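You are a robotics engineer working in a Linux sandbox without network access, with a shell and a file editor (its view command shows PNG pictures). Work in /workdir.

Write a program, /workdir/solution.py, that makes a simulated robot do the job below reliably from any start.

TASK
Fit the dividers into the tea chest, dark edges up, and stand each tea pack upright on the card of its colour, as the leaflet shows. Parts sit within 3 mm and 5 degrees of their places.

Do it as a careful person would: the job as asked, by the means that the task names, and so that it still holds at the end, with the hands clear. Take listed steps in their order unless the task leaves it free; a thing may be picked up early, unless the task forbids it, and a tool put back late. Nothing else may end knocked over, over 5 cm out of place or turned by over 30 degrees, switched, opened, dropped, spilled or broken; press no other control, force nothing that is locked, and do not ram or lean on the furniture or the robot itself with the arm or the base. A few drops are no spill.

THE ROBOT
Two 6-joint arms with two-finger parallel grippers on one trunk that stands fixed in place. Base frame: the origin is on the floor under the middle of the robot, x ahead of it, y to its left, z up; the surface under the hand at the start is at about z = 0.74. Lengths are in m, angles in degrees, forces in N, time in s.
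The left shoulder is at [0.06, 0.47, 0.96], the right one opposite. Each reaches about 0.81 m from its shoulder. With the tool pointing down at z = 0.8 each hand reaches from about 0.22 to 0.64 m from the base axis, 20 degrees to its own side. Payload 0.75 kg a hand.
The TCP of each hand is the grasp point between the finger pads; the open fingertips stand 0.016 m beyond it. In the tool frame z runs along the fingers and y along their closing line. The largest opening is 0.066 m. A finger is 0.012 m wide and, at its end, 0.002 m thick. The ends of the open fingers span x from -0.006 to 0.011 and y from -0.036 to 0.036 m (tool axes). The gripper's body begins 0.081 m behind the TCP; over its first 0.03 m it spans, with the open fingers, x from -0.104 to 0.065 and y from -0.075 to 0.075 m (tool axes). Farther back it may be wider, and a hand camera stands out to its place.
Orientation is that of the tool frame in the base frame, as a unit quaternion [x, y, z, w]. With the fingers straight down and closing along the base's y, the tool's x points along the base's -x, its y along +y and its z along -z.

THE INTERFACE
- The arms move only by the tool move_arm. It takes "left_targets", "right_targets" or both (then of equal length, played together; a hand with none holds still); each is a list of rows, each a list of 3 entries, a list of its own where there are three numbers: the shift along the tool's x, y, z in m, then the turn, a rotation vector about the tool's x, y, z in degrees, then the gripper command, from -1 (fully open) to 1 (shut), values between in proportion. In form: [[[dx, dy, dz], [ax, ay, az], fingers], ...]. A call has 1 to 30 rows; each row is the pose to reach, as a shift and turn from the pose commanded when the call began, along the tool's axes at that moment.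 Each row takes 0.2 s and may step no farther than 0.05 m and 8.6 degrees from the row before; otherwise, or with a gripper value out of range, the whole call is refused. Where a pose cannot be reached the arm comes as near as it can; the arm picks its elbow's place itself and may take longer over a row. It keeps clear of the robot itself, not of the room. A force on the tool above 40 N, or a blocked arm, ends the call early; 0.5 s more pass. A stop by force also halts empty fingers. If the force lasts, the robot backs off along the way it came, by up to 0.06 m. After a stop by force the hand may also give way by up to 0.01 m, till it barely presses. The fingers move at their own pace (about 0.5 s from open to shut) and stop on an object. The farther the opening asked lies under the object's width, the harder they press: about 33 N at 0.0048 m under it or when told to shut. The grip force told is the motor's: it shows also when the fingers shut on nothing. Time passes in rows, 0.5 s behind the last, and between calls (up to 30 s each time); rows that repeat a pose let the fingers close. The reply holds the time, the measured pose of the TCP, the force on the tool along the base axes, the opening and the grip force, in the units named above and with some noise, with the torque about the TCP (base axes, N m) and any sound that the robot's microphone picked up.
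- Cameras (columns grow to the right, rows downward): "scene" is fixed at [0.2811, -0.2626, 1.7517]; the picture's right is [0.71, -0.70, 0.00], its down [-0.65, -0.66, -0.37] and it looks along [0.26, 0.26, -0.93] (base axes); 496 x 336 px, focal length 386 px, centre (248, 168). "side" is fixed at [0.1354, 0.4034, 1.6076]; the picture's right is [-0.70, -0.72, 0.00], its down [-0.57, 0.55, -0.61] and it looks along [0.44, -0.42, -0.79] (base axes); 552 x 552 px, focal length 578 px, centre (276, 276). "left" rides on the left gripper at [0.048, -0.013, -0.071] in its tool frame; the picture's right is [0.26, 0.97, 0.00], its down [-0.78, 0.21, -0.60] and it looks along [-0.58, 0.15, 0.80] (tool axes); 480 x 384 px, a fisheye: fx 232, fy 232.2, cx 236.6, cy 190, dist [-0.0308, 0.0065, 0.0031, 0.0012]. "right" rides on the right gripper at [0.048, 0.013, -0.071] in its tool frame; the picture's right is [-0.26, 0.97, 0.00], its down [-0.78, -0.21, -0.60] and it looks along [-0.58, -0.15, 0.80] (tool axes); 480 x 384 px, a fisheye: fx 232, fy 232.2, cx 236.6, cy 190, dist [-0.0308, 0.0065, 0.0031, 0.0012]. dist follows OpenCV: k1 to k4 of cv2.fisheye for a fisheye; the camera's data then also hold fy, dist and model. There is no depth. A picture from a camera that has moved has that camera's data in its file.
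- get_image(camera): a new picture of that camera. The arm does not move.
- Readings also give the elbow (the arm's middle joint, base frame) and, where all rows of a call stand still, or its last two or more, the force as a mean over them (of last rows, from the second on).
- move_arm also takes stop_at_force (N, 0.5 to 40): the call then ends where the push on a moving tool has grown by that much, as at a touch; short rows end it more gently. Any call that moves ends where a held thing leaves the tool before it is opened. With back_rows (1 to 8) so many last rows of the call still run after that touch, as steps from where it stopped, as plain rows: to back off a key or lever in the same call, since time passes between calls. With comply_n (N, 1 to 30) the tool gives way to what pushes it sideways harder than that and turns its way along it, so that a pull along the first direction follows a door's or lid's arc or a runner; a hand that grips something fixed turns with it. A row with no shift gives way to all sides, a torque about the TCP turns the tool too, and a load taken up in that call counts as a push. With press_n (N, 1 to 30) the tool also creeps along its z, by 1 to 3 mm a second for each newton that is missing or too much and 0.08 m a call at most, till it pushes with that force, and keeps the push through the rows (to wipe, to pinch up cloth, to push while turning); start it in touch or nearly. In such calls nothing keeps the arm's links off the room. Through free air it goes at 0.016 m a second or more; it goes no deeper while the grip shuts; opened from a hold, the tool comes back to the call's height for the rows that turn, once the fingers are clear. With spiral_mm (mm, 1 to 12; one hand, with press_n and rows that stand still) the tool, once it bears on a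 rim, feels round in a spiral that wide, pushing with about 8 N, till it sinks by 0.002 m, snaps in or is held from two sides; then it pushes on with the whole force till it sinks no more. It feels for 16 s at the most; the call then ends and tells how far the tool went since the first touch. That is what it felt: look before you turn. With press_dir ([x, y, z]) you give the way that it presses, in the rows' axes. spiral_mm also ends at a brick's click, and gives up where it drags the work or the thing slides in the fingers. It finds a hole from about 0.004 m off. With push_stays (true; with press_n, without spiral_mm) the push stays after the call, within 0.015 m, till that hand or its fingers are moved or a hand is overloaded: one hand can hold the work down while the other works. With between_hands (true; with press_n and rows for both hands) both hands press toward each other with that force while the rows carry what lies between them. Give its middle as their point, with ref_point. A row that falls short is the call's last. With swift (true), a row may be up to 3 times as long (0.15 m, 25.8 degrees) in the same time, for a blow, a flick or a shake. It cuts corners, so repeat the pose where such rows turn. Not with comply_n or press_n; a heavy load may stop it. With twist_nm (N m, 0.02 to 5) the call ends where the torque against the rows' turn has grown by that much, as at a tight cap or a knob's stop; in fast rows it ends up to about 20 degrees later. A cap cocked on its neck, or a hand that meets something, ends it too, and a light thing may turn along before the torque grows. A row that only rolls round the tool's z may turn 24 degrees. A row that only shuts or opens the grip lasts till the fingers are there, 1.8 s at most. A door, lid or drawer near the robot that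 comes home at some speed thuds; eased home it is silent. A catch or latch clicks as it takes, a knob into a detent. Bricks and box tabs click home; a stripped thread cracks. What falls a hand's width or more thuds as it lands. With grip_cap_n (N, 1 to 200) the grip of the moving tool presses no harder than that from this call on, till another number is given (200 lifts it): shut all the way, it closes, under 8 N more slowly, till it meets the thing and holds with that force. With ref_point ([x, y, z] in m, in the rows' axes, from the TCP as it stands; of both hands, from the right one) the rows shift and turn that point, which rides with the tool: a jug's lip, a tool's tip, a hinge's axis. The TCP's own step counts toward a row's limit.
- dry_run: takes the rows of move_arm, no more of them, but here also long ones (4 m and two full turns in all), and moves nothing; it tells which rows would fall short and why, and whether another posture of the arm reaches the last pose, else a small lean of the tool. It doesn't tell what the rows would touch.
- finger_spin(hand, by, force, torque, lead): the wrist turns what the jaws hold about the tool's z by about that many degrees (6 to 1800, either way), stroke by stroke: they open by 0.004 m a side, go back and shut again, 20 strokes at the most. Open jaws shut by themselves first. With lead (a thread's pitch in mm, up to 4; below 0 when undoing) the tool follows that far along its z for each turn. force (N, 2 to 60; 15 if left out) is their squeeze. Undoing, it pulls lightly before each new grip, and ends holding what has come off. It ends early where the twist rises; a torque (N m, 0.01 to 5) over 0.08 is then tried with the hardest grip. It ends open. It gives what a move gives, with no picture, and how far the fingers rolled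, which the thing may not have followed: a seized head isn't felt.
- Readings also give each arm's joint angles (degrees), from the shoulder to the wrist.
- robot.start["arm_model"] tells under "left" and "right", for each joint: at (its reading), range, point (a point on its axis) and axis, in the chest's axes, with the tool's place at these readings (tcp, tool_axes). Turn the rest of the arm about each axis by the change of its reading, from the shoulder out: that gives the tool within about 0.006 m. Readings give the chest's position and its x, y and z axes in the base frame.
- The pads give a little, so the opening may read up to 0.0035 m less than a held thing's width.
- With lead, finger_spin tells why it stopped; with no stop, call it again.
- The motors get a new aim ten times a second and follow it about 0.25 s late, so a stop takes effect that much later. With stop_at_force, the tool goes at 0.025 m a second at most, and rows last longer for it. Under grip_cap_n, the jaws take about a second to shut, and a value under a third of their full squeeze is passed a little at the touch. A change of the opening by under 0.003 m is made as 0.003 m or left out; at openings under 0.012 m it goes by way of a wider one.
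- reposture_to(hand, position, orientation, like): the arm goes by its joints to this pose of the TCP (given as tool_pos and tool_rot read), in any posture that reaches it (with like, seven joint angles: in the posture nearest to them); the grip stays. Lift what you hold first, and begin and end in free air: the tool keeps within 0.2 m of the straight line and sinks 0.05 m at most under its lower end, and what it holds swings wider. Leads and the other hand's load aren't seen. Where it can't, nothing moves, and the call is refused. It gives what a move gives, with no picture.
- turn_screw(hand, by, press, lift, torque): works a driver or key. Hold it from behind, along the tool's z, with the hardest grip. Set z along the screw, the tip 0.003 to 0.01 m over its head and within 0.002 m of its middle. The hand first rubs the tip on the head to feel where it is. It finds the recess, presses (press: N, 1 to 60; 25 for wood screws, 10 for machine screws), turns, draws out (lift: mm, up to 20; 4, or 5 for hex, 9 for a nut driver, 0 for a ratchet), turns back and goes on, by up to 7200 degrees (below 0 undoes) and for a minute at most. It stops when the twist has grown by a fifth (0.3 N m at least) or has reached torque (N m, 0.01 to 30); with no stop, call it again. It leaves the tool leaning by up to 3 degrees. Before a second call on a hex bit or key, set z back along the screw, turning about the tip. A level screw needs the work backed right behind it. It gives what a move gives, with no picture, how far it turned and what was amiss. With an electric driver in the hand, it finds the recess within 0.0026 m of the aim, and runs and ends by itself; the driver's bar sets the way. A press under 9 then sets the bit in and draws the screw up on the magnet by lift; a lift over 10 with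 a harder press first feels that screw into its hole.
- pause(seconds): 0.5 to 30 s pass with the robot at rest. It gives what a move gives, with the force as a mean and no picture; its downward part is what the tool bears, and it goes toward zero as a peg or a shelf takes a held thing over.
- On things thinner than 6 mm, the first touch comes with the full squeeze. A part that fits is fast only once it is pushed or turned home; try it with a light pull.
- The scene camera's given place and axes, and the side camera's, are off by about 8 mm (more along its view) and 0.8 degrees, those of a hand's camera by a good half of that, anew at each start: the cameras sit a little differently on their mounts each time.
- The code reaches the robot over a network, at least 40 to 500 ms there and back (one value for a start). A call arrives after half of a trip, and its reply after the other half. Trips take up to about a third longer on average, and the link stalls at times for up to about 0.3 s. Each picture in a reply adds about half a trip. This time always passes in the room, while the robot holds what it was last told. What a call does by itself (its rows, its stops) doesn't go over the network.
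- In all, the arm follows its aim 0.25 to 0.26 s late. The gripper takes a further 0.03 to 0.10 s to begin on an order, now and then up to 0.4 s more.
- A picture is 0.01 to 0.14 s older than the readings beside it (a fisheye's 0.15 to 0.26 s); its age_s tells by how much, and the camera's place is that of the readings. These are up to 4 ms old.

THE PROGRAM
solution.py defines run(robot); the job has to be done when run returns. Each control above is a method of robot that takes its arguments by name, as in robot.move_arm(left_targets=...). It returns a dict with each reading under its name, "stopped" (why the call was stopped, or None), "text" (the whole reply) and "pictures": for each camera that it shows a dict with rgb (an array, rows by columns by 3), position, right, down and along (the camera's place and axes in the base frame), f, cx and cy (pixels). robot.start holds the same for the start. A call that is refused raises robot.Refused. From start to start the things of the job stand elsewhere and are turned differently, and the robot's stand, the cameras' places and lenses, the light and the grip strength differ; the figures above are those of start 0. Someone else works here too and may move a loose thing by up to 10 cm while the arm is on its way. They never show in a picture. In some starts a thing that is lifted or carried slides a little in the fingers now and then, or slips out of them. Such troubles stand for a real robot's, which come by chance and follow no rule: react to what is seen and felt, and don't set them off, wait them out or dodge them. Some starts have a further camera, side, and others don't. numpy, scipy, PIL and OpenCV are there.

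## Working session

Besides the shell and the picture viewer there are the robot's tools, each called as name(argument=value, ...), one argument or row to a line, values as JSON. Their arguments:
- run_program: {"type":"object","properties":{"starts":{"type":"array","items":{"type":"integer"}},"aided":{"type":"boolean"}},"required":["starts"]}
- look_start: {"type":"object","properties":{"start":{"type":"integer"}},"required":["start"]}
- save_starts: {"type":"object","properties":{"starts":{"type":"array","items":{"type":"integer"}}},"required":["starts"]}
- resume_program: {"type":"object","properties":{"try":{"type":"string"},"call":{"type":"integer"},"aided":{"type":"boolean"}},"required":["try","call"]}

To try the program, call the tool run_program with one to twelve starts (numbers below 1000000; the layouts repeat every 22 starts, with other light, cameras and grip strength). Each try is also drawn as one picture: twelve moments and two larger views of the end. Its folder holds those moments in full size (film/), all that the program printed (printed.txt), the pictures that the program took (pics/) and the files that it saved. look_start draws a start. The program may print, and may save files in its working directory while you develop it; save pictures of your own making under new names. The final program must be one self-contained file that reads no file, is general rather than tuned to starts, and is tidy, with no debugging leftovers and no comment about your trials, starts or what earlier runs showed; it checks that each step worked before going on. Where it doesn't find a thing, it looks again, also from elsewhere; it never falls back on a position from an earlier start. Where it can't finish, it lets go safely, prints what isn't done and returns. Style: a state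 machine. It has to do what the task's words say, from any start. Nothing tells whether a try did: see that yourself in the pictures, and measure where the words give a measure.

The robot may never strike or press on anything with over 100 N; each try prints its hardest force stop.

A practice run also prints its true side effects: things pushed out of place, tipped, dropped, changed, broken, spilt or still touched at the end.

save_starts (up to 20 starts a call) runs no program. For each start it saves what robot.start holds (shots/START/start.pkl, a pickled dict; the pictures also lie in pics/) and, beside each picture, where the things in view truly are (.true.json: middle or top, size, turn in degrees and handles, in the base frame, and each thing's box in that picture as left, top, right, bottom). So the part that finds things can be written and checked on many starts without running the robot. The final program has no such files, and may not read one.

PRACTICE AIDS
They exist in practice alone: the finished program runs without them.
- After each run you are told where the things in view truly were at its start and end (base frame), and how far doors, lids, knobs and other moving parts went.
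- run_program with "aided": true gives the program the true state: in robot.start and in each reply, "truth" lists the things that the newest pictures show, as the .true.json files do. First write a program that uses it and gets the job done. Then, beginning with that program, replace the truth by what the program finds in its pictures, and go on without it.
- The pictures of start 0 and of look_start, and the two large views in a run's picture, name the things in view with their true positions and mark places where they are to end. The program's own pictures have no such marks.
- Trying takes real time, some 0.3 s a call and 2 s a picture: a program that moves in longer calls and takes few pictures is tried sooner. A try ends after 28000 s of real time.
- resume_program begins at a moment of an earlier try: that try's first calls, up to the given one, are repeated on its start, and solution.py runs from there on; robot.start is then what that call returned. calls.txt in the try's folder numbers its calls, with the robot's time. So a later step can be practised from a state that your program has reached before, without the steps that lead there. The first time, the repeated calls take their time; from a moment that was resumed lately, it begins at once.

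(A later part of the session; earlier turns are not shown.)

```bash
cd /workdir && cat src/30_parts.py src/40_arm.py
```

```text
# ---------------------------------------------------------------- the parts (mm)

CHEST_X, CHEST_Y, CHEST_TOP = 86.0, 104.0, 59.2
WALL, LINING, LINING_TOP, FLOOR, FEET = 8.0, 3.8, 57.2, 11.0, 5.0
SLOT, PITCH, ROW = 9.4, 48.0, 39.0
CARD_X, CARD_Y = 28.2, 16.2
LONG, SHORT, THICKNESS, DIVIDER_TOP, NOTCH = 191.0, 155.0, 8.0, 46.0, 9.0
PACK = np.array([64.5, 34.5, 82.0])
HOLDER_X, HOLDER_Y, HOLDER_FLOOR, HOLDER_TOP, RAIL = 109.7, 59.8, 6.0, 17.8, 11.6
HOLDER_SLOTS = (-90.0, -30.0, 30.0, 90.0)
TRAY_X, TRAY_Y, TRAY_FLOOR, TRAY_TOP = 167.5, 135.0, 4.0, 12.0
COMPARTMENTS = [(x, k * PITCH) for x in (ROW, -ROW) for k in (1.5, 0.5, -0.5, -1.5)]
COLOURS = [*HUES, "white", "black"]

FINGER_PARTS = (
    [(8.3, 0, 16), (-1.5, 0, 15), (8.3, 1.5, 16), (17, 4, -27), (17, 20.5, -27), (-17, 4, -27), (-17, 20.5, -27)],
    [(17, 4, -27), (-17, 4, -27), (19, 36, -30), (-18, 36, -30), (23, 42, -42), (-23, 42, -42),
     (25, 34, -62), (-30, 34, -62), (25, 6, -62), (-30, 6, -62)])


def hand_points(opening):
    """Points on the outside of the fingers and of the gripper's body, in the tool frame."""
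    finger = [(x, y, 16 - up) for up in range(0, 43, 6)
              for x in (8.3 + 0.2 * up, 3.5, -1.2 - 0.37 * up) for y in (0, 1.4 + 0.44 * up)] + FINGER_PARTS[1]
    finger = np.add(finger, (0, opening / 2, 0))
    body = list(product(np.linspace(-104, 65, 7), np.linspace(-75, 75, 7), (-81, -120, -160, -200)))
    return np.vstack([finger, finger * (1, -1, 1), body, *product((35, 65), (-30, 0, 30), [-64])]) * MM


def finger_shape(opening):
    shape = Shape()
    for sign in (-1, 1):
        def corner(x, y, z):
            return x, sign * (opening / 2 + y), z
        shape.line(corner(7.0, -0.05, 14.8), corner(-0.7, -0.1, 14.7), (0, sign, -1), "finger", 1.5)
        shape.line(corner(-1.19, -0.1, 14.72), corner(-22.68, 5.96, -44.0), (0.2, sign, 0), "finger", 3.0)
        shape.line(corner(8.27, 1.34, 16.0), corner(16.67, 19.89, -26.0), (-1, 0, 0), "finger", 3.0)
    return shape


def fixtures_shape():
    """The bench and the robot's own body, in the base frame."""
    shape = Shape()
    shape.box((0, -1000, 0), (1000, 1000, TABLE / MM))
    shape.box((-180, -1000, 0), (180, 1000, 835))
    return shape


def chest_shape(eye=None):
    shape = Shape()
    shape.box((-CHEST_X, -CHEST_Y, FEET), (CHEST_X, CHEST_Y, FLOOR))
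    for angle in (0, 90, 180, 270):
        deep, wide, slots = (CHEST_Y, CHEST_X, [0]) if angle % 180 else (CHEST_X, CHEST_Y, [-PITCH, 0, PITCH])
        side, face = Shape(), deep - WALL - LINING
        side.box((deep - WALL, -wide, FEET), (deep, wide, CHEST_TOP))
        contour = FEET if eye is not None and carry(turn("z", -angle), eye)[0] > deep * MM else CHEST_TOP
        side.line((deep, WALL - wide, contour), (deep, wide - WALL, contour), (-1, 0, 0), "dark")
        ends = [WALL + LINING - wide, *(y + s * SLOT / 2 for y in slots for s in (-1, 1)), wide - WALL - LINING]
        for start, end in zip(ends[::2], ends[1::2]):
            side.box((face, start, 0), (deep - WALL, end, LINING_TOP))
            side.rectangle(face, deep - WALL, start, end, LINING_TOP, "light", "xX")
        for y in slots:
            for sign in (-1, 1):
                edge = y + sign * SLOT / 2
                side.line((face, edge, FLOOR), (face, edge, LINING_TOP), (0, sign, 0), "light", 6.0)
                side.line((face, edge, LINING_TOP), (deep - WALL, edge, LINING_TOP), (0, sign, 0), "light")
        shape.add(side, turn("z", angle))
    for x, y in COMPARTMENTS:
        shape.rectangle(x - CARD_X, x + CARD_X, y - CARD_Y, y + CARD_Y, FLOOR + 0.3, "card", spacing=6.0)
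    return shape


def divider_shape(length, eye=None):
    """A divider standing dark edge up: the long one notched on top, a short one underneath."""
    shape, half, side = Shape(), length / 2, THICKNESS / 2
    notches = (-PITCH, 0, PITCH) if length == LONG else (0,)
    ends = [-half, *(x + s * NOTCH / 2 for x in notches for s in (-1, 1)), half]
    heights = (0, DIVIDER_TOP / 2) if length == LONG else (DIVIDER_TOP / 2, DIVIDER_TOP)
    far = eye is not None and np.hypot(eye[1], eye[2] - DIVIDER_TOP * MM) > 75 * MM
    shape.box((-half, -side, heights[0]), (half, side, heights[1]))
    for start, end in zip(ends[::2], ends[1::2]):
        shape.box((start, -side, 0), (end, side, DIVIDER_TOP))
        strip = start + 1, end - 1, 1 - side, side - 1, DIVIDER_TOP + 0.2
        shape.rectangle(*strip, "far strip" if far else "strip", "yY", 2.5)
        shape.rectangle(*strip, "far strip" if far else "strip end", "xX", 0.4)
    if eye is not None:
        near = np.copysign(side, eye[1])
        if abs(eye[1]) > (side + 4) * MM:
            shape.line((-half, near, 0), (half, near, 0), (0, 0, 1), "wood")
            for sign in (-1, 1):
                y = -near if sign * eye[0] > half * MM else near
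                shape.line((sign * half, y, 0), (sign * half, y, DIVIDER_TOP), (-sign, -np.sign(y), 0), "wood")
        if abs(eye[1]) > eye[2]:
            shape.line((-half, near, DIVIDER_TOP), (half, near, DIVIDER_TOP), (0, 0, -1), "wood")
            for x, sign in product(notches, (-1, 1)):
                start, end = ((x + sign * NOTCH / 2, near, DIVIDER_TOP - z) for z in heights)
                shape.line(start, end, (sign, 0, 0), "light", 1.5)
    return shape


def holder_shape(eye=None):
    shape = Shape()
    shape.box((-HOLDER_X, -HOLDER_Y, 0), (HOLDER_X, HOLDER_Y, HOLDER_FLOOR))
    shape.rectangle(-HOLDER_X, HOLDER_X, RAIL - HOLDER_Y, HOLDER_Y - RAIL, HOLDER_FLOOR, "light", "xX", 3.0)
    ends = [-HOLDER_X, *(x + s * RAIL / 2 for x in HOLDER_SLOTS for s in (-1, 1)), HOLDER_X]
    for sign in (-1, 1):
        for start, end in zip(ends[::2], ends[1::2]):
            inner, outer = sign * (HOLDER_Y - RAIL), sign * HOLDER_Y
            shape.box((start, inner, 0), (end, outer, HOLDER_TOP))
            shape.rectangle(start, end, inner, outer, HOLDER_TOP, "light", spacing=3.0)
    return shape


def tray_shape(eye=None):
    shape = Shape()
    shape.box((-TRAY_X, -TRAY_Y, 0), (TRAY_X, TRAY_Y, TRAY_FLOOR))
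    for sign in (-1, 1):
        shape.box((sign * TRAY_X, -TRAY_Y, 0), (sign * (TRAY_X - 4), TRAY_Y, TRAY_TOP - 1))
        shape.box((-TRAY_X, sign * TRAY_Y, 0), (TRAY_X, sign * (TRAY_Y - 4), TRAY_TOP - 1))
    shape.rectangle(-TRAY_X, TRAY_X, 25 - TRAY_Y, TRAY_Y - 25, TRAY_TOP - 1, "tray", "xX")
    shape.rectangle(25 - TRAY_X, TRAY_X - 25, -TRAY_Y, TRAY_Y, TRAY_TOP - 1, "tray", "yY")
    return shape


def pack_shape(colour, eye=None):
    shape = Shape()
    shape.box(PACK * (-0.5, -0.5, 0), PACK * (0.5, 0.5, 1), eye, colour, colour + " crease", 2.5)
    return shape


def patch(half_x, half_y, z, band=None, at=(0, 0)):
    """Points that fill a level rectangle, or only a band along its border."""
    points = grid((-half_x, half_x, -half_y, half_y), z, 2.0).reshape(-1, 3)
    if band:
        points = points[(abs(points[:, 0]) > half_x - band) | (abs(points[:, 1]) > half_y - band)]
    return (points + (*at, 0)) * MM


def chest_layers():
    return [("brown", 0.8, patch(CHEST_X, CHEST_Y, CHEST_TOP, 12)),
            ("brown", -0.8, patch(CHEST_X + 14, CHEST_Y + 14, CHEST_TOP, 12)),
            ("wood", 1.0, patch(CHEST_X - WALL, CHEST_Y - WALL, LINING_TOP - 12, 8)),
            ("cool", 1.0, patch(CHEST_X - 16, CHEST_Y - 16, FLOOR)),
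            ("table", -0.5, patch(CHEST_X, CHEST_Y, FLOOR))]


def holder_layers():
    return [("wood", 0.5, patch(HOLDER_X, HOLDER_Y, HOLDER_TOP)),
            ("wood", 0.5, patch(HOLDER_X, HOLDER_Y, HOLDER_TOP, 12)),
            ("wood", -0.8, patch(HOLDER_X + 24, HOLDER_Y + 24, HOLDER_TOP, 20))]


def tray_layers():
    return [("table", -1.0, patch(TRAY_X, TRAY_Y, TRAY_TOP, 24)),
            ("brown", 0.5, patch(TRAY_X, TRAY_Y, TRAY_TOP, 24)),
            ("table", 0.5, patch(TRAY_X + 20, TRAY_Y + 20, TRAY_TOP, 18))]


def box_layers(colour, size):
    half_x, half_y, height = size * (0.5, 0.5, 1)
    body = 0.0 if colour == "white" else 0.3
    return [(colour, 1 - body, patch(half_x, half_y, height, 8)),
            (colour, body, patch(half_x, half_y, 0.3 * height)),
            (colour, -0.8, patch(half_x + 10, half_y + 10, height, 8))]


# ---------------------------------------------------------------- the arms

FULL_OPENING = 66.0
FINGERTIPS = offset(3.5, 0, 16)
FINGER_WAIST = np.array([12.0, 0.0, -2.0]) * MM
DOWN = turn("y", 180)
JOINTS = [0, 1, 3, 4, 5, 6]


class Setback(Exception):
    """A step did not work out; the state machine decides how to go on."""


def leaning(degrees):
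    """The tool with its fingertips at the origin, pointing down, its wrist tipped toward the camera's side (-x)."""
    return turn("y", -degrees) @ DOWN @ inverse(FINGERTIPS)


class Linkage:
    """Forward and inverse kinematics of one arm."""

    TIGHTEST_ELBOW, STRAIGHTEST_WRIST = 155.0, 11.0

    def __init__(self, start, side):
        model, base = start["arm_model"][side], np.array(start["chest position"])
        self.zero = np.array(model["at"])[JOINTS]
        self.limits = np.array(model["range"], float)[JOINTS]
        self.limits[2, 1], self.limits[4, 0] = self.TIGHTEST_ELBOW, self.STRAIGHTEST_WRIST
        self.points = np.array(model["point"])[JOINTS] + base
        self.axes = unit(np.array(model["axis"])[JOINTS])
        self.tool = pose(orthonormal(model["tool_axes"]), model["tcp"] + base)
        self.shoulder, self.wrist = self.points[1], carry(inverse(self.tool), self.points[4])
        self.span = np.linalg.norm(self.points[[1, 4]] - self.points[2], axis=1).sum()

    def forward(self, angles):
        frame, points, axes = np.eye(4), [], []
        rotations = Rotation.from_rotvec(self.axes * (angles - self.zero)[:, None], degrees=True).as_matrix()
        for point, axis, rotation in zip(self.points, self.axes, rotations):
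            points.append(carry(frame, point))
            axes.append(frame[:3, :3] @ axis)
            frame = frame @ pose(rotation, point - rotation @ point)
        frame = frame @ self.tool
        return frame, np.radians(np.hstack([np.cross(axes, frame[:3, 3] - points), axes])).T

    def solve(self, target, angles):
        for _ in range(25):
            frame, jacobian = self.forward(angles)
            error = np.r_[target[:3, 3] - frame[:3, 3], to_vector(target @ inverse(frame))[3:]]
            if abs(error).max() < 1e-6:
                break
            step = np.linalg.solve(jacobian.T @ jacobian + 1e-9 * np.eye(6), jacobian.T @ error)
            angles = angles + step * min(1.0, 25.0 / abs(step).max())
        return angles

    def slack(self, target):
        """The degrees that the joints have to spare at a pose; below zero it is out of reach."""
        spare = 250 * (0.99 - np.linalg.norm(carry(target, self.wrist) - self.shoulder) / self.span)
        if spare < 0:
            return spare - 20
        angles = self.solve(target, self.zero)
        return min(spare, *(angles - self.limits[:, 0]), *(self.limits[:, 1] - angles))


class Arm:
    """One arm with its gripper and camera; frame is the pose of its tool.

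    The joints read off by a bias, which is found from pictures. Each joint also trails its command
    by a lag that depends on the way it last turned; the lags are learnt from the readings.
    """

    BIAS = 1.2, 0.4, 0.5, 2.5, 2.5, 2.5
    LEAST_TURN = np.array([0.03, 0.05, 0.08, 0.1, 0.12, 0.15])
    LEARNING = [0.45, 0.45, 0.45, 0.15, 0.15, 0.3], [0, 0.3, 0.3, 0.1, 0.1, 0]

    def __init__(self, robot, side):
        self.robot, self.side = robot, side
        self.sign = 1 if side == "left" else -1
        self.linkage = Linkage(robot.start, side)
        self.bias = np.zeros(6)
        self.lag = np.array([[0.2, 1.7, 0.9, 0.07, 0.03, 0.2], [-0.25, 0.25, 0.15, -0.07, -0.03, -0.2]])
        self.note(robot.start)
        self.command, self.opening = self.frame, FULL_OPENING
        self.told_mount = inverse(self.frame) @ View.told_place(robot.start["pictures"][side])
        self.mount, self.balance = self.told_mount, None

    def read(self, reading, angles):
        self.angles = self.linkage.solve(reading, angles) + self.bias
        self.frame = self.linkage.forward(self.angles)[0]

    def note(self, reply):
        rotation = Rotation.from_quat(reply[f"{self.side}_tool_rot"]).as_matrix()
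        self.read(pose(rotation, reply[f"{self.side}_tool_pos"]), np.array(reply[f"{self.side}_joint angles"])[JOINTS])
        self.width = reply[f"{self.side}_width"] / MM
        self.pressing = np.linalg.norm(reply[f"{self.side}_ft_force"]) > 15

    def send(self, commands, **options):
        fingers = float(np.clip(1 - 2 * self.opening / FULL_OPENING, -1, 1))
        for first in range(0, len(commands), 30):
            batch = commands[first:first + 30]
            steps = [to_vector(inverse(self.command) @ command) for command in batch]
            rows = [[step[:3].tolist(), np.degrees(step[3:]).tolist(), fingers] for step in steps]
            reply = self.robot.move_arm(**{f"{self.side}_targets": rows}, **options)
            self.note(reply)
            self.command = batch[-1]
            if reply["stopped"] or "out of reach" in reply["text"]:
                self.command = self.linkage.forward(self.angles - self.bias)[0]
                if not reply["stopped"]:
                    self.swing(self.linkage.forward(self.angles - self.bias - self.lag.mean(0))[0])
                raise Setback(f"the {self.side} arm stopped: {reply['stopped'] or 'out of reach'}")

    def move(self, *targets, pace=30.0, free=True):
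        """Go through the targets in straight lines, at pace mm a row; free means that nothing is touched."""
        commands, start, angles, way = [self.command], self.frame, self.angles, np.zeros(6)
        for target in targets:
            if target is not self.frame and self.linkage.slack(target) < 0:
                raise Setback(f"the {self.side} arm does not reach {target[:3, 3].round(2)}")
            distance, angle = gap(start, target)
            count = int(max(distance / MM / pace, angle / min(7.0, pace / 3))) + 1
            for share in np.arange(1, count + 1) / count:
                following = self.linkage.solve(blend(start, target, share), angles)
                way = np.sign(following - angles) * (abs(following - angles) * count > self.LEAST_TURN)
                angles = following
                lag = self.lag.mean(0) + way * (self.lag[1] - self.lag[0]) / 2
                last, command = commands[-1], self.linkage.forward(angles - self.bias - lag)[0]
                parts = int(max(np.divide(gap(last, command), (0.048, 8.3)))) + 1
                commands += [blend(last, command, part / parts) for part in range(1, parts + 1)]
            start = target
        self.send(commands[1:] + commands[-1:])
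        if free and not self.pressing:
            error = np.clip(self.angles - angles, -1, 1) * abs(way)
            self.lag += error * np.where(way * np.array([[-1], [1]]) > 0, *self.LEARNING)

    def miss(self, target, point=(0, 0, 0)):
        """How far (mm) a point of the tool frame is from where the target has it; height counts less."""
        return np.linalg.norm((carry(self.frame, point) - carry(target, point)) * (1, 1, 0.5)) / MM

    def settle(self, target, tolerance=1.0, point=(0, 0, 0), pace=10.0, tries=4):
        for _ in range(tries):
            if self.miss(target, point) > tolerance:
                self.move(target, pace=pace)
            if self.pressing:
                return self.relax()

    def rise(self, millimetres, pace=15.0):
        self.move(offset(z=millimetres) @ self.frame, pace=pace)

    def relax(self):
        """Stop pushing."""
        self.move(self.frame, free=False)

    def grip(self, opening, force=None):
        self.opening = opening
        self.send([self.command] * 2, **({"grip_cap_n": force} if force else {}))

    def swing(self, target):
        """Go to the target by the joints, which also makes the commanded pose known."""
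        like = np.zeros(7)
        like[JOINTS] = self.linkage.solve(target, self.angles)
        self.note(self.robot.reposture_to(hand=self.side, position=target[:3, 3].tolist(), like=like.tolist(),
                                          orientation=Rotation.from_matrix(target[:3, :3]).as_quat().tolist()))
        self.command = target

    def picture(self):
        return self.robot.get_image(camera=self.side)["pictures"][self.side]

    def look(self):
        picture = self.picture()
        self.read(View.told_place(picture) @ inverse(self.told_mount), self.angles)
        view = View(picture, self.frame @ self.mount, self.balance)
        self.balance = view.balance
        for sign in (-1, 1):
            for part in FINGER_PARTS:
                view.cover(np.add(part, (0, self.width / 2, 0)) * (MM, sign * MM, MM), self.frame)
        return view

    def find_mount(self):
        """Find how the camera sits on the hand from the outline of the fingers."""
        frame, covariance, quality = np.eye(4), doubt((4, 4, 8), 0.45, self.told_mount), []
        for opening in (FULL_OPENING, 35.0):
            self.grip(opening)
            view = View(self.picture(), self.told_mount, np.ones(3))
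            fit = Fit(view, lambda eye: finger_shape(self.width), frame, covariance)
            frame, covariance = fit.frame, fit.covariance
            quality.append(fit.quality)
        if min(quality) < 0.6:
            raise Setback(f"the {self.side} fingers are not to be seen")
        self.mount = inverse(frame) @ self.told_mount

    def correct(self, bias):
        self.bias, self.angles = self.bias + bias, self.angles + bias
        self.frame = self.linkage.forward(self.angles)[0]


def find_biases(arms, sightings):
    """Correct the arms by sightings (arm, angles, pose in the tool frame) of one thing; returns the thing's pose."""
    def thing(values):
        return shift(*values[12:14], TABLE) @ turn("z", values[14])

    def errors(values):
        biases = dict(zip(arms, values[:12].reshape(2, 6)))
        misses = [to_vector(seen @ inverse(thing(values)) @ arm.linkage.forward(angles + biases[arm])[0])
                  for arm, angles, seen in sightings]
        return np.r_[np.ravel(misses / np.repeat([0.7 * MM, np.radians(0.15)], 3)), values[:12] / np.tile(Arm.BIAS, 2)]

    result = least_squares(errors, np.r_[np.zeros(12), np.mean(BENCH[:2]), 0, 0])
    if abs(result.fun).max() > 10:
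        raise Setback("the views of the chest do not agree")
    for arm, bias in zip(arms, result.x[:12].reshape(2, 6)):
        arm.correct(bias)
    return thing(result.x)
```

```bash
cd /workdir && cat src/50_world.py
```

```text
# ---------------------------------------------------------------- what is where

class Thing:
    """A thing and its pose. It moves along with its carrier: a hand, a tray, the holder or the chest."""

    def __init__(self, name, shape, layers=None, level=0.0):
        self.name, self.shape, self.layers = name, shape, layers
        self.level = TABLE + level * MM
        self.solid = shape(None)
        self.carrier, self.local, self.astray, self.lost = None, None, False, False

    @property
    def frame(self):
        return self.local if self.carrier is None else self.carrier.frame @ self.local

    @frame.setter
    def frame(self, frame):
        self.local = frame if self.carrier is None else inverse(self.carrier.frame) @ frame

    def ride(self, carrier):
        frame = self.frame
        self.carrier = carrier
        self.frame = frame

    def standing(self):
        return shift(*self.frame[:2, 3], self.level) @ turn("z", heading(self.frame))


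class Part(Thing):
    """A thing that goes into the chest; seat is its place there, origin where it was picked up."""

    ASKEW = 25  # the tilt in the fingers from which on it needs a new hold

    def __init__(self, name, shape, colour, size, seat=None):
        super().__init__(name, shape, box_layers(colour, size), TRAY_FLOOR)
        self.colour, self.size, self.middle = colour, size, offset(z=size[2] / 2)
        self.seat, self.origin, self.checked = seat, None, False

    def tilt(self):
        return np.degrees(np.arccos(np.clip(self.frame[2, 2], -1, 1)))

    def lying(self):
        return self.tilt() > 41

    def looseness(self, tips):
        """The doubt about its pose in a hand whose fingertips lie at this frame."""
        return doubt((0.7, 0.3, 0.7), (0.4, 0.7, 0.4), tips)

    def slide_toll(self, slide):
        """How much better a fit has to be for such a slide (mm) in the fingers to be believed."""
        return 0.08

    def error(self):
        """How far (mm) its middle is from its place in the chest; 5 degrees count as 3 mm."""
        distance, angle = gap(self.local @ self.middle, self.seat @ self.middle)
        return max(distance / MM, 0.6 * angle)


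class Divider(Part):
    WIDTH, OPENING, RELEASE, FORCE, DEPTH, LIFT, TOLERANCE = THICKNESS, 30.0, 18.0, 200, 24.0, 72.0, 2.6
    LEANS, PLAY = (10, 5, 15, 20, 25), ((1.5, 1.5, 1), (2, 0.3, 1))
    ATTITUDES = np.eye(4), turn("x", 90), turn("x", -90)

    def __init__(self, name, length, seat):
        size = np.array([length, THICKNESS, DIVIDER_TOP])
        super().__init__(f"{name} divider", lambda eye: divider_shape(length, eye), "wood", size, seat)
        self.length = length

    def hold(self, lean, depth=DEPTH):
        return offset(-PITCH / 2, 0, DIVIDER_TOP - depth) @ leaning(lean)

    def looseness(self, tips):
        """Being long, it pivots between the pads far sooner than it slides."""
        return doubt((0.3, 0.3, 0.5), (0.4, 2.0, 0.4), offset(z=14) @ tips)

    def slide_toll(self, slide):
        """In its hard grip it seldom slides sideways or upward."""
        return min(0.25, 0.04 + 0.02 * abs(slide[0]) + 0.04 * max(0.0, slide[2]))

    def flat_holds(self):
        """The ways to take it across its height while it lies on a face."""
        face = self.middle @ turn("x", -90 * np.sign(self.frame[2, 1]))
        for x, lean, end, spin in product((PITCH / 2, self.length / 2 - 9), (0, 25), (-1, 1), (0, 180)):
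            yield face @ offset(end * x, 0, -2.5) @ turn("y", end * lean) @ turn("z", spin) @ leaning(0)


class Pack(Part):
    WIDTH, OPENING, RELEASE, FORCE, DEPTH, LIFT, TOLERANCE = PACK[1], 54.0, 39.0, 10, 25.0, 110.0, 2.0
    LEANS, PLAY = range(10, 46, 4), ((2, 2, 0.3), (0.3, 0.3, 2))
    ATTITUDES = np.eye(4), turn("x", 90), turn("y", 90)
    TIPPED = (20, 0), (30, 0), (40, 0), (40, 180), (50, 180), (0, 0), (0, 180), (-25, 0), (-25, 180)
    CREEP = 0.4  # how far it lags behind when the chest is pushed home

    def __init__(self, colour):
        super().__init__(f"{colour} pack", lambda eye: pack_shape(colour, eye), colour, PACK)

    def hold(self, lean, depth=DEPTH):
        return offset(0.5 * depth * np.tan(np.radians(lean)), 0, PACK[2] - depth) @ leaning(lean)

    def upper_face(self):
        """While it lies: the frame of its upper face, with x toward the pack's top, and that face's width."""
        beds = (self.middle @ turn("z", angle) @ turn("y", -90) for angle in range(0, 360, 90))
        bed = max(beds, key=lambda bed: (self.frame @ bed)[2, 2])
        _, width, height = PACK @ abs(bed[:3, :3])
        return bed @ offset(z=height / 2), width

    def swap_ends(self):
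        self.local = self.local @ offset(z=PACK[2]) @ turn("x", 180)


class World:
    """The things of the job, and the ways to find them in pictures."""

    def __init__(self):
        self.chest = Thing("chest", chest_shape, chest_layers())
        self.holder = Thing("divider holder", holder_shape, holder_layers(), TRAY_FLOOR)
        self.divider_tray = Thing("divider tray", tray_shape, tray_layers())
        self.tea_tray = Thing("tea tray", tray_shape, tray_layers())
        self.dividers = [Divider("long", LONG, offset(z=FLOOR) @ turn("z", -90))]
        for name, y in ("middle", 0), ("right", -PITCH), ("left", PITCH):
            self.dividers.append(Divider(name, SHORT, offset(0, y, FLOOR)))
        self.packs = [Pack(colour) for colour in COLOURS]
        self.fixtures = fixtures_shape()
        self.random = np.random.default_rng(0)

    def things(self):
        return [self.chest, self.holder, self.divider_tray, self.tea_tray, *self.dividers, *self.packs]

    def surroundings(self, thing, frame):
        """The solid of the other things near a frame, measured from that frame."""
        shape = Shape()
        for other in self.things():
            if thing not in (other, other.carrier) and gap(frame, other.frame)[0] < 0.25:
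                shape.add(other.solid, inverse(frame) @ other.frame, edges=False)
        return shape

    def room(self, thing, tool, opening):
        """The gap (mm) between a hand that takes the thing and everything else."""
        obstacles = self.surroundings(thing, tool).add(self.fixtures, inverse(tool))
        return obstacles.distance(hand_points(opening)).min() / MM

    def blocked(self, part, frame):
        """Whether the bench or another thing takes up the space of a part at this pose."""
        middle = frame @ part.middle
        sunk = (TABLE - middle[2, 3]) / MM + abs(frame[2, :3]) @ part.size / 2
        return sunk > 8 or self.surroundings(part, middle @ offset(15)).distance(np.zeros(3)) < 0.2 * part.WIDTH * MM

    def survey(self, views):
        """Find everything roughly in pictures of the whole bench."""
        def find(thing, area, least, headings=range(-45, 45, 3)):
            finds = (search(view, thing.layers, thing.level, area, headings) for view in views)
            thing.frame, score = max(finds, key=lambda found: found[1])
            if score < least:
                raise Setback(f"the {thing.name} was not found")
            return thing.frame[:2, 3]

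        def rule_out(thing, half_x, half_y, heights):
            for view in views:
                view.cover(MM * np.array([*product((-half_x, half_x), (-half_y, half_y), heights)]), thing.frame, 1)

        find(self.divider_tray, around(find(self.holder, BENCH, 0.4), 0.07), 0.0)
        rule_out(self.holder, HOLDER_X + 5, LONG / 2 + 5, (0, HOLDER_FLOOR + DIVIDER_TOP))
        find(self.chest, BENCH, 0.85)
        rule_out(self.chest, CHEST_X + 5, CHEST_Y + 5, (0, CHEST_TOP))
        spots = [find(pack, BENCH, 0.0, range(-90, 90, 30)) for pack in self.packs if pack.colour in HUES]
        middle = find(self.tea_tray, around(np.median(spots, axis=0), 0.1), 0.0)
        for pack in sorted(self.packs, key=lambda pack: COLOURS.index(pack.colour)):
            find(pack, around(middle, 0.16), 0.3, range(-90, 90, 10))
            rule_out(pack, *PACK[:2] / 2, PACK[2:])
        for divider, x in zip(self.dividers, HOLDER_SLOTS[::-1]):
            divider.carrier, divider.local = self.holder, offset(x, 0, HOLDER_FLOOR) @ turn("z", -90)

    def fit(self, view, thing, frame, covariance, loaded=True):
        """Fit a thing's outline; with loaded, the edges of the parts that it carries count too."""
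        def outline(eye):
            shape = thing.shape(eye).add(self.surroundings(thing, frame), np.eye(4))
            for part in self.dividers + self.packs:
                if part.carrier is thing:
                    seen = part.shape(carry(inverse(part.local), eye)) if part in self.packs else part.solid
                    shape.add(seen, part.local, loaded)
            return shape

        return Fit(view, outline, frame, covariance)

    def fit_widely(self, view, thing, frame, covariance, starts):
        """The best of several fits that start from poses scattered by the covariance."""
        steps = self.random.multivariate_normal(np.zeros(6), covariance, starts)
        fits = (self.fit(view, thing, frame @ from_vector(step), covariance / 4) for step in steps)
        return max(fits, key=lambda fit: fit.quality)

    def locate(self, view, thing, rough=False):
        """Find a standing thing near its last place or, failing that, anywhere within 12 cm of it."""
        def guesses():
            yield start
            headings = heading(start) + np.arange(-90, 90, 6)
            found, score = search(view, thing.layers, thing.level, around(start[:2, 3], 0.12), headings)
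            if score > 0.2:
                yield found
            if thing in (self.chest, self.holder):  # their patterns repeat, so a fit may be some steps off
                steps = sorted(product(PITCH * np.arange(-2, 3), repeat=2), key=np.linalg.norm)
                yield from [best.frame @ offset(*step) for step in steps[:5]]
                if best.quality < 0.6:
                    yield from (start @ offset(*step) for step in steps[1:21])
                    yield from [best.frame @ offset(*step) for step in steps[:9]]

        wide = doubt(12, 3) if rough else doubt((10, 10, 2), (0.6, 0.6, 8 if thing in self.packs else 3))
        start = thing.frame if rough else thing.standing()
        best = self.fit(view, thing, start, doubt(8, 1) if rough else doubt(2, (0.5, 0.5, 1)))
        for guess in guesses():
            if best.quality > 0.75:
                break
            fit = self.fit(view, thing, guess, wide)
            best = fit if fit.quality > best.quality + 0.02 else best
        thing.lost = best.quality < 0.5 and not rough
        if best.quality < (0.7 if rough else 0.5) or (thing in self.packs and self.blocked(thing, best.frame)):
            raise Setback(f"the {thing.name} is not to be seen")
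        thing.frame = best.frame

    def follow_chest(self, view):
        """Keep track of the chest while a held part hides most of it."""
        close, wide = (self.fit(view, self.chest, self.chest.frame, doubt(*play, offset(z=LINING_TOP)), loaded=False)
                       for play in (((1, 1, 0.6), (0.15, 0.15, 0.4)), (2.5, (0.3, 0.3, 0.6))))
        fit = wide if wide.quality > close.quality + 0.08 else close
        if fit.found > 0.62 * fit.count:
            self.chest.frame = fit.frame
        elif fit.count > 50:
            self.locate(view, self.chest)

    def find(self, view, thing):
        """Find a thing again: standing free, in the chest, in the holder, or astray."""
        if thing.carrier is None and not thing.astray:
            return self.locate(view, thing)
        if thing.carrier is self.chest:
            self.follow_chest(view)
        if thing.carrier is self.holder:
            self.locate(view, self.holder)
        seated = thing.carrier in (self.chest, self.holder)
        fit = self.fit(view, thing, thing.frame, doubt(*thing.PLAY) if seated else doubt(2, 1.5, thing.middle))
        if not seated and fit.quality < 0.6:
            fit = self.fit_widely(view, thing, thing.frame, doubt(4, 3, thing.middle), 12)
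        if fit.quality < 0.5:
            raise Setback(f"the {thing.name} is not where it was")
        thing.frame = fit.frame

    def landings(self, view, part, reach):
        """The likeliest poses in which a part may have come down near its last place, judged by its colour."""
        view, area, finds = deepcopy(view), around(part.frame[:2, 3], reach), []
        if part in self.dividers:
            for thing in {self.holder, *self.dividers} - {part}:
                for frame, low, high in thing.solid.boxes:
                    view.cover(list(product(*zip(low, high))), thing.frame @ frame, 1)
        for attitude, level in product(part.ATTITUDES, (TRAY_FLOOR, TRAY_FLOOR + HOLDER_TOP, CHEST_TOP)):
            size = abs(attitude[:3, :3]) @ part.size
            layers = box_layers("lit orange" if part.colour == "orange" else part.colour, size)
            found, score = search(view, layers, TABLE + level * MM, area, range(-90, 90, 6))
            finds.append((score, found @ offset(z=size[2] / 2) @ attitude @ inverse(part.middle)))
        return [frame for score, frame in sorted(finds, key=lambda entry: -entry[0])[:5] if score > 0.1]

    def seek(self, views, part, reach):
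        """Find a lost part: the pose on which the views agree best."""
        def agreement(frame, covariance=doubt(0.7, 0.5)):
            if self.blocked(part, frame):
                return 0.0
            fits = [self.fit(view, part, frame, covariance) for view in views]
            return sum(fit.found for fit in fits) / np.hypot(sum(fit.count for fit in fits), 150)

        def refined(frame):
            covariance = doubt(5, (10, 3, 3), part.middle)
            for view in views:
                fit = self.fit(view, part, frame, covariance)
                frame, covariance = fit.frame, 4 * fit.covariance + doubt(1, 1) if fit.count else covariance
            return agreement(frame), frame

        seat = self.chest.frame @ part.seat
        guesses = sum((self.landings(view, part, reach) for view in views), [part.frame, part.origin, seat])
        found = [refined(guess) for guess in guesses if guess is not None]
        for view, rank in product(2 * views, (0, 1, 2)):
            found.sort(key=lambda entry: -entry[0])
            quality, best = found[0]
            if quality < 0.8:
                found.append(refined(self.fit_widely(view, part, found[rank][1], doubt(12, 10, part.middle), 10).frame))
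        self.dev = quality  # DEV
        fell_back = part.origin is not None and np.less(gap(best, part.origin), (0.02, 10)).all()
        if agreement(seat, doubt(*part.PLAY)) > max(0.55, quality - 0.08):
            part.carrier, part.local = self.chest, part.seat
        elif quality > (0.45 if fell_back else 0.62):
            part.carrier, part.local, part.astray = None, best, True
        else:
            raise Setback(f"the {part.name} was not found")

    def locate_held(self, view, part):
        """Find how a part sits between the fingers, where it can slide and swing."""
        def merit(fit):
            slide = carry(inverse(part.frame) @ fit.frame, tips[:3, 3]) - tips[:3, 3]
            return fit.quality - part.slide_toll(slide / MM)

        swing = np.degrees(np.arctan2(-part.local[2, 0], part.local[0, 0]))
        part.local = shift(part.local[0, 3], 0, part.local[2, 3]) @ turn("y", swing)
        tips = inverse(part.local) @ FINGERTIPS
        best = self.fit(view, part, part.frame, part.looseness(tips))
        slides = [offset(x, 0, z) for x, z in product((-5, 0, 5), (0, -6, -12))]
        swings = [tips @ turn("y", angle) @ inverse(tips) @ offset(z=z)
                  for angle, z in product(range(-72, 73, 12), (0, -16))]
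        for guesses, enough, gain in (slides, 0.85, 0.0), (swings, 0.65, 0.07):
            if best.quality < enough:
                fit = max((self.fit(view, part, part.frame @ guess, doubt((2.5, 0.4, 4), (0.5, 5, 0.5), tips))
                           for guess in guesses), key=merit)
                best = fit if merit(fit) > best.quality + gain else best
        if best.quality < 0.35:
            raise Setback(f"the {part.name} is not to be seen in the hand")
        part.frame = best.frame

    def colours(self, view, solid, frame, points):
        """The colours of those points of a frame that neither the solid nor the fingers hide."""
        shape = Shape().add(solid, np.eye(4), edges=False)
        shape.points, pixels = points, view.pixels(points, frame)[None]
        shown = shape.visible(carry(inverse(frame), view.place[:3, 3])) & (view.sample(view.free, pixels)[0] > 0)
        return view.sample(view.rgb, pixels)[0, shown]

    def lettering(self, view, pack):
        """How much the middle of a pack's top differs from its sides, or None if it is hidden."""
        solid = self.surroundings(pack, pack.frame).add(pack.solid, np.eye(4))
        bands = [self.colours(view, solid, pack.frame, patch(22, 2, PACK[2], at=(0, y))) for y in (0, -10, 10)]
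        if min(map(len, bands)) < 15:
            return None
        middle, *sides = (band.mean(0) for band in bands)
        return np.linalg.norm(middle - np.mean(sides, 0)) / np.linalg.norm(middle + 10)

    def read_cards(self, views):
        """Give each pack the compartment whose card has its colour; views are (view, pose of the chest)."""
        scores = []
        for compartment in COMPARTMENTS:
            card = patch(CARD_X - 4, CARD_Y - 4, FLOOR, at=compartment)
            colours = np.vstack([self.colours(view, self.chest.solid, frame, card) for view, frame in views])
            if not len(colours):
                raise Setback("a card is not to be seen")
            scores.append([likeness([colours], pack.colour).mean() for pack in self.packs])
        self.packs = [self.packs[index] for index in linear_sum_assignment(scores, maximize=True)[1]]
        for pack, compartment in zip(self.packs, COMPARTMENTS):
            pack.seat = offset(*compartment, FLOOR) @ offset(pack.CREEP)
```

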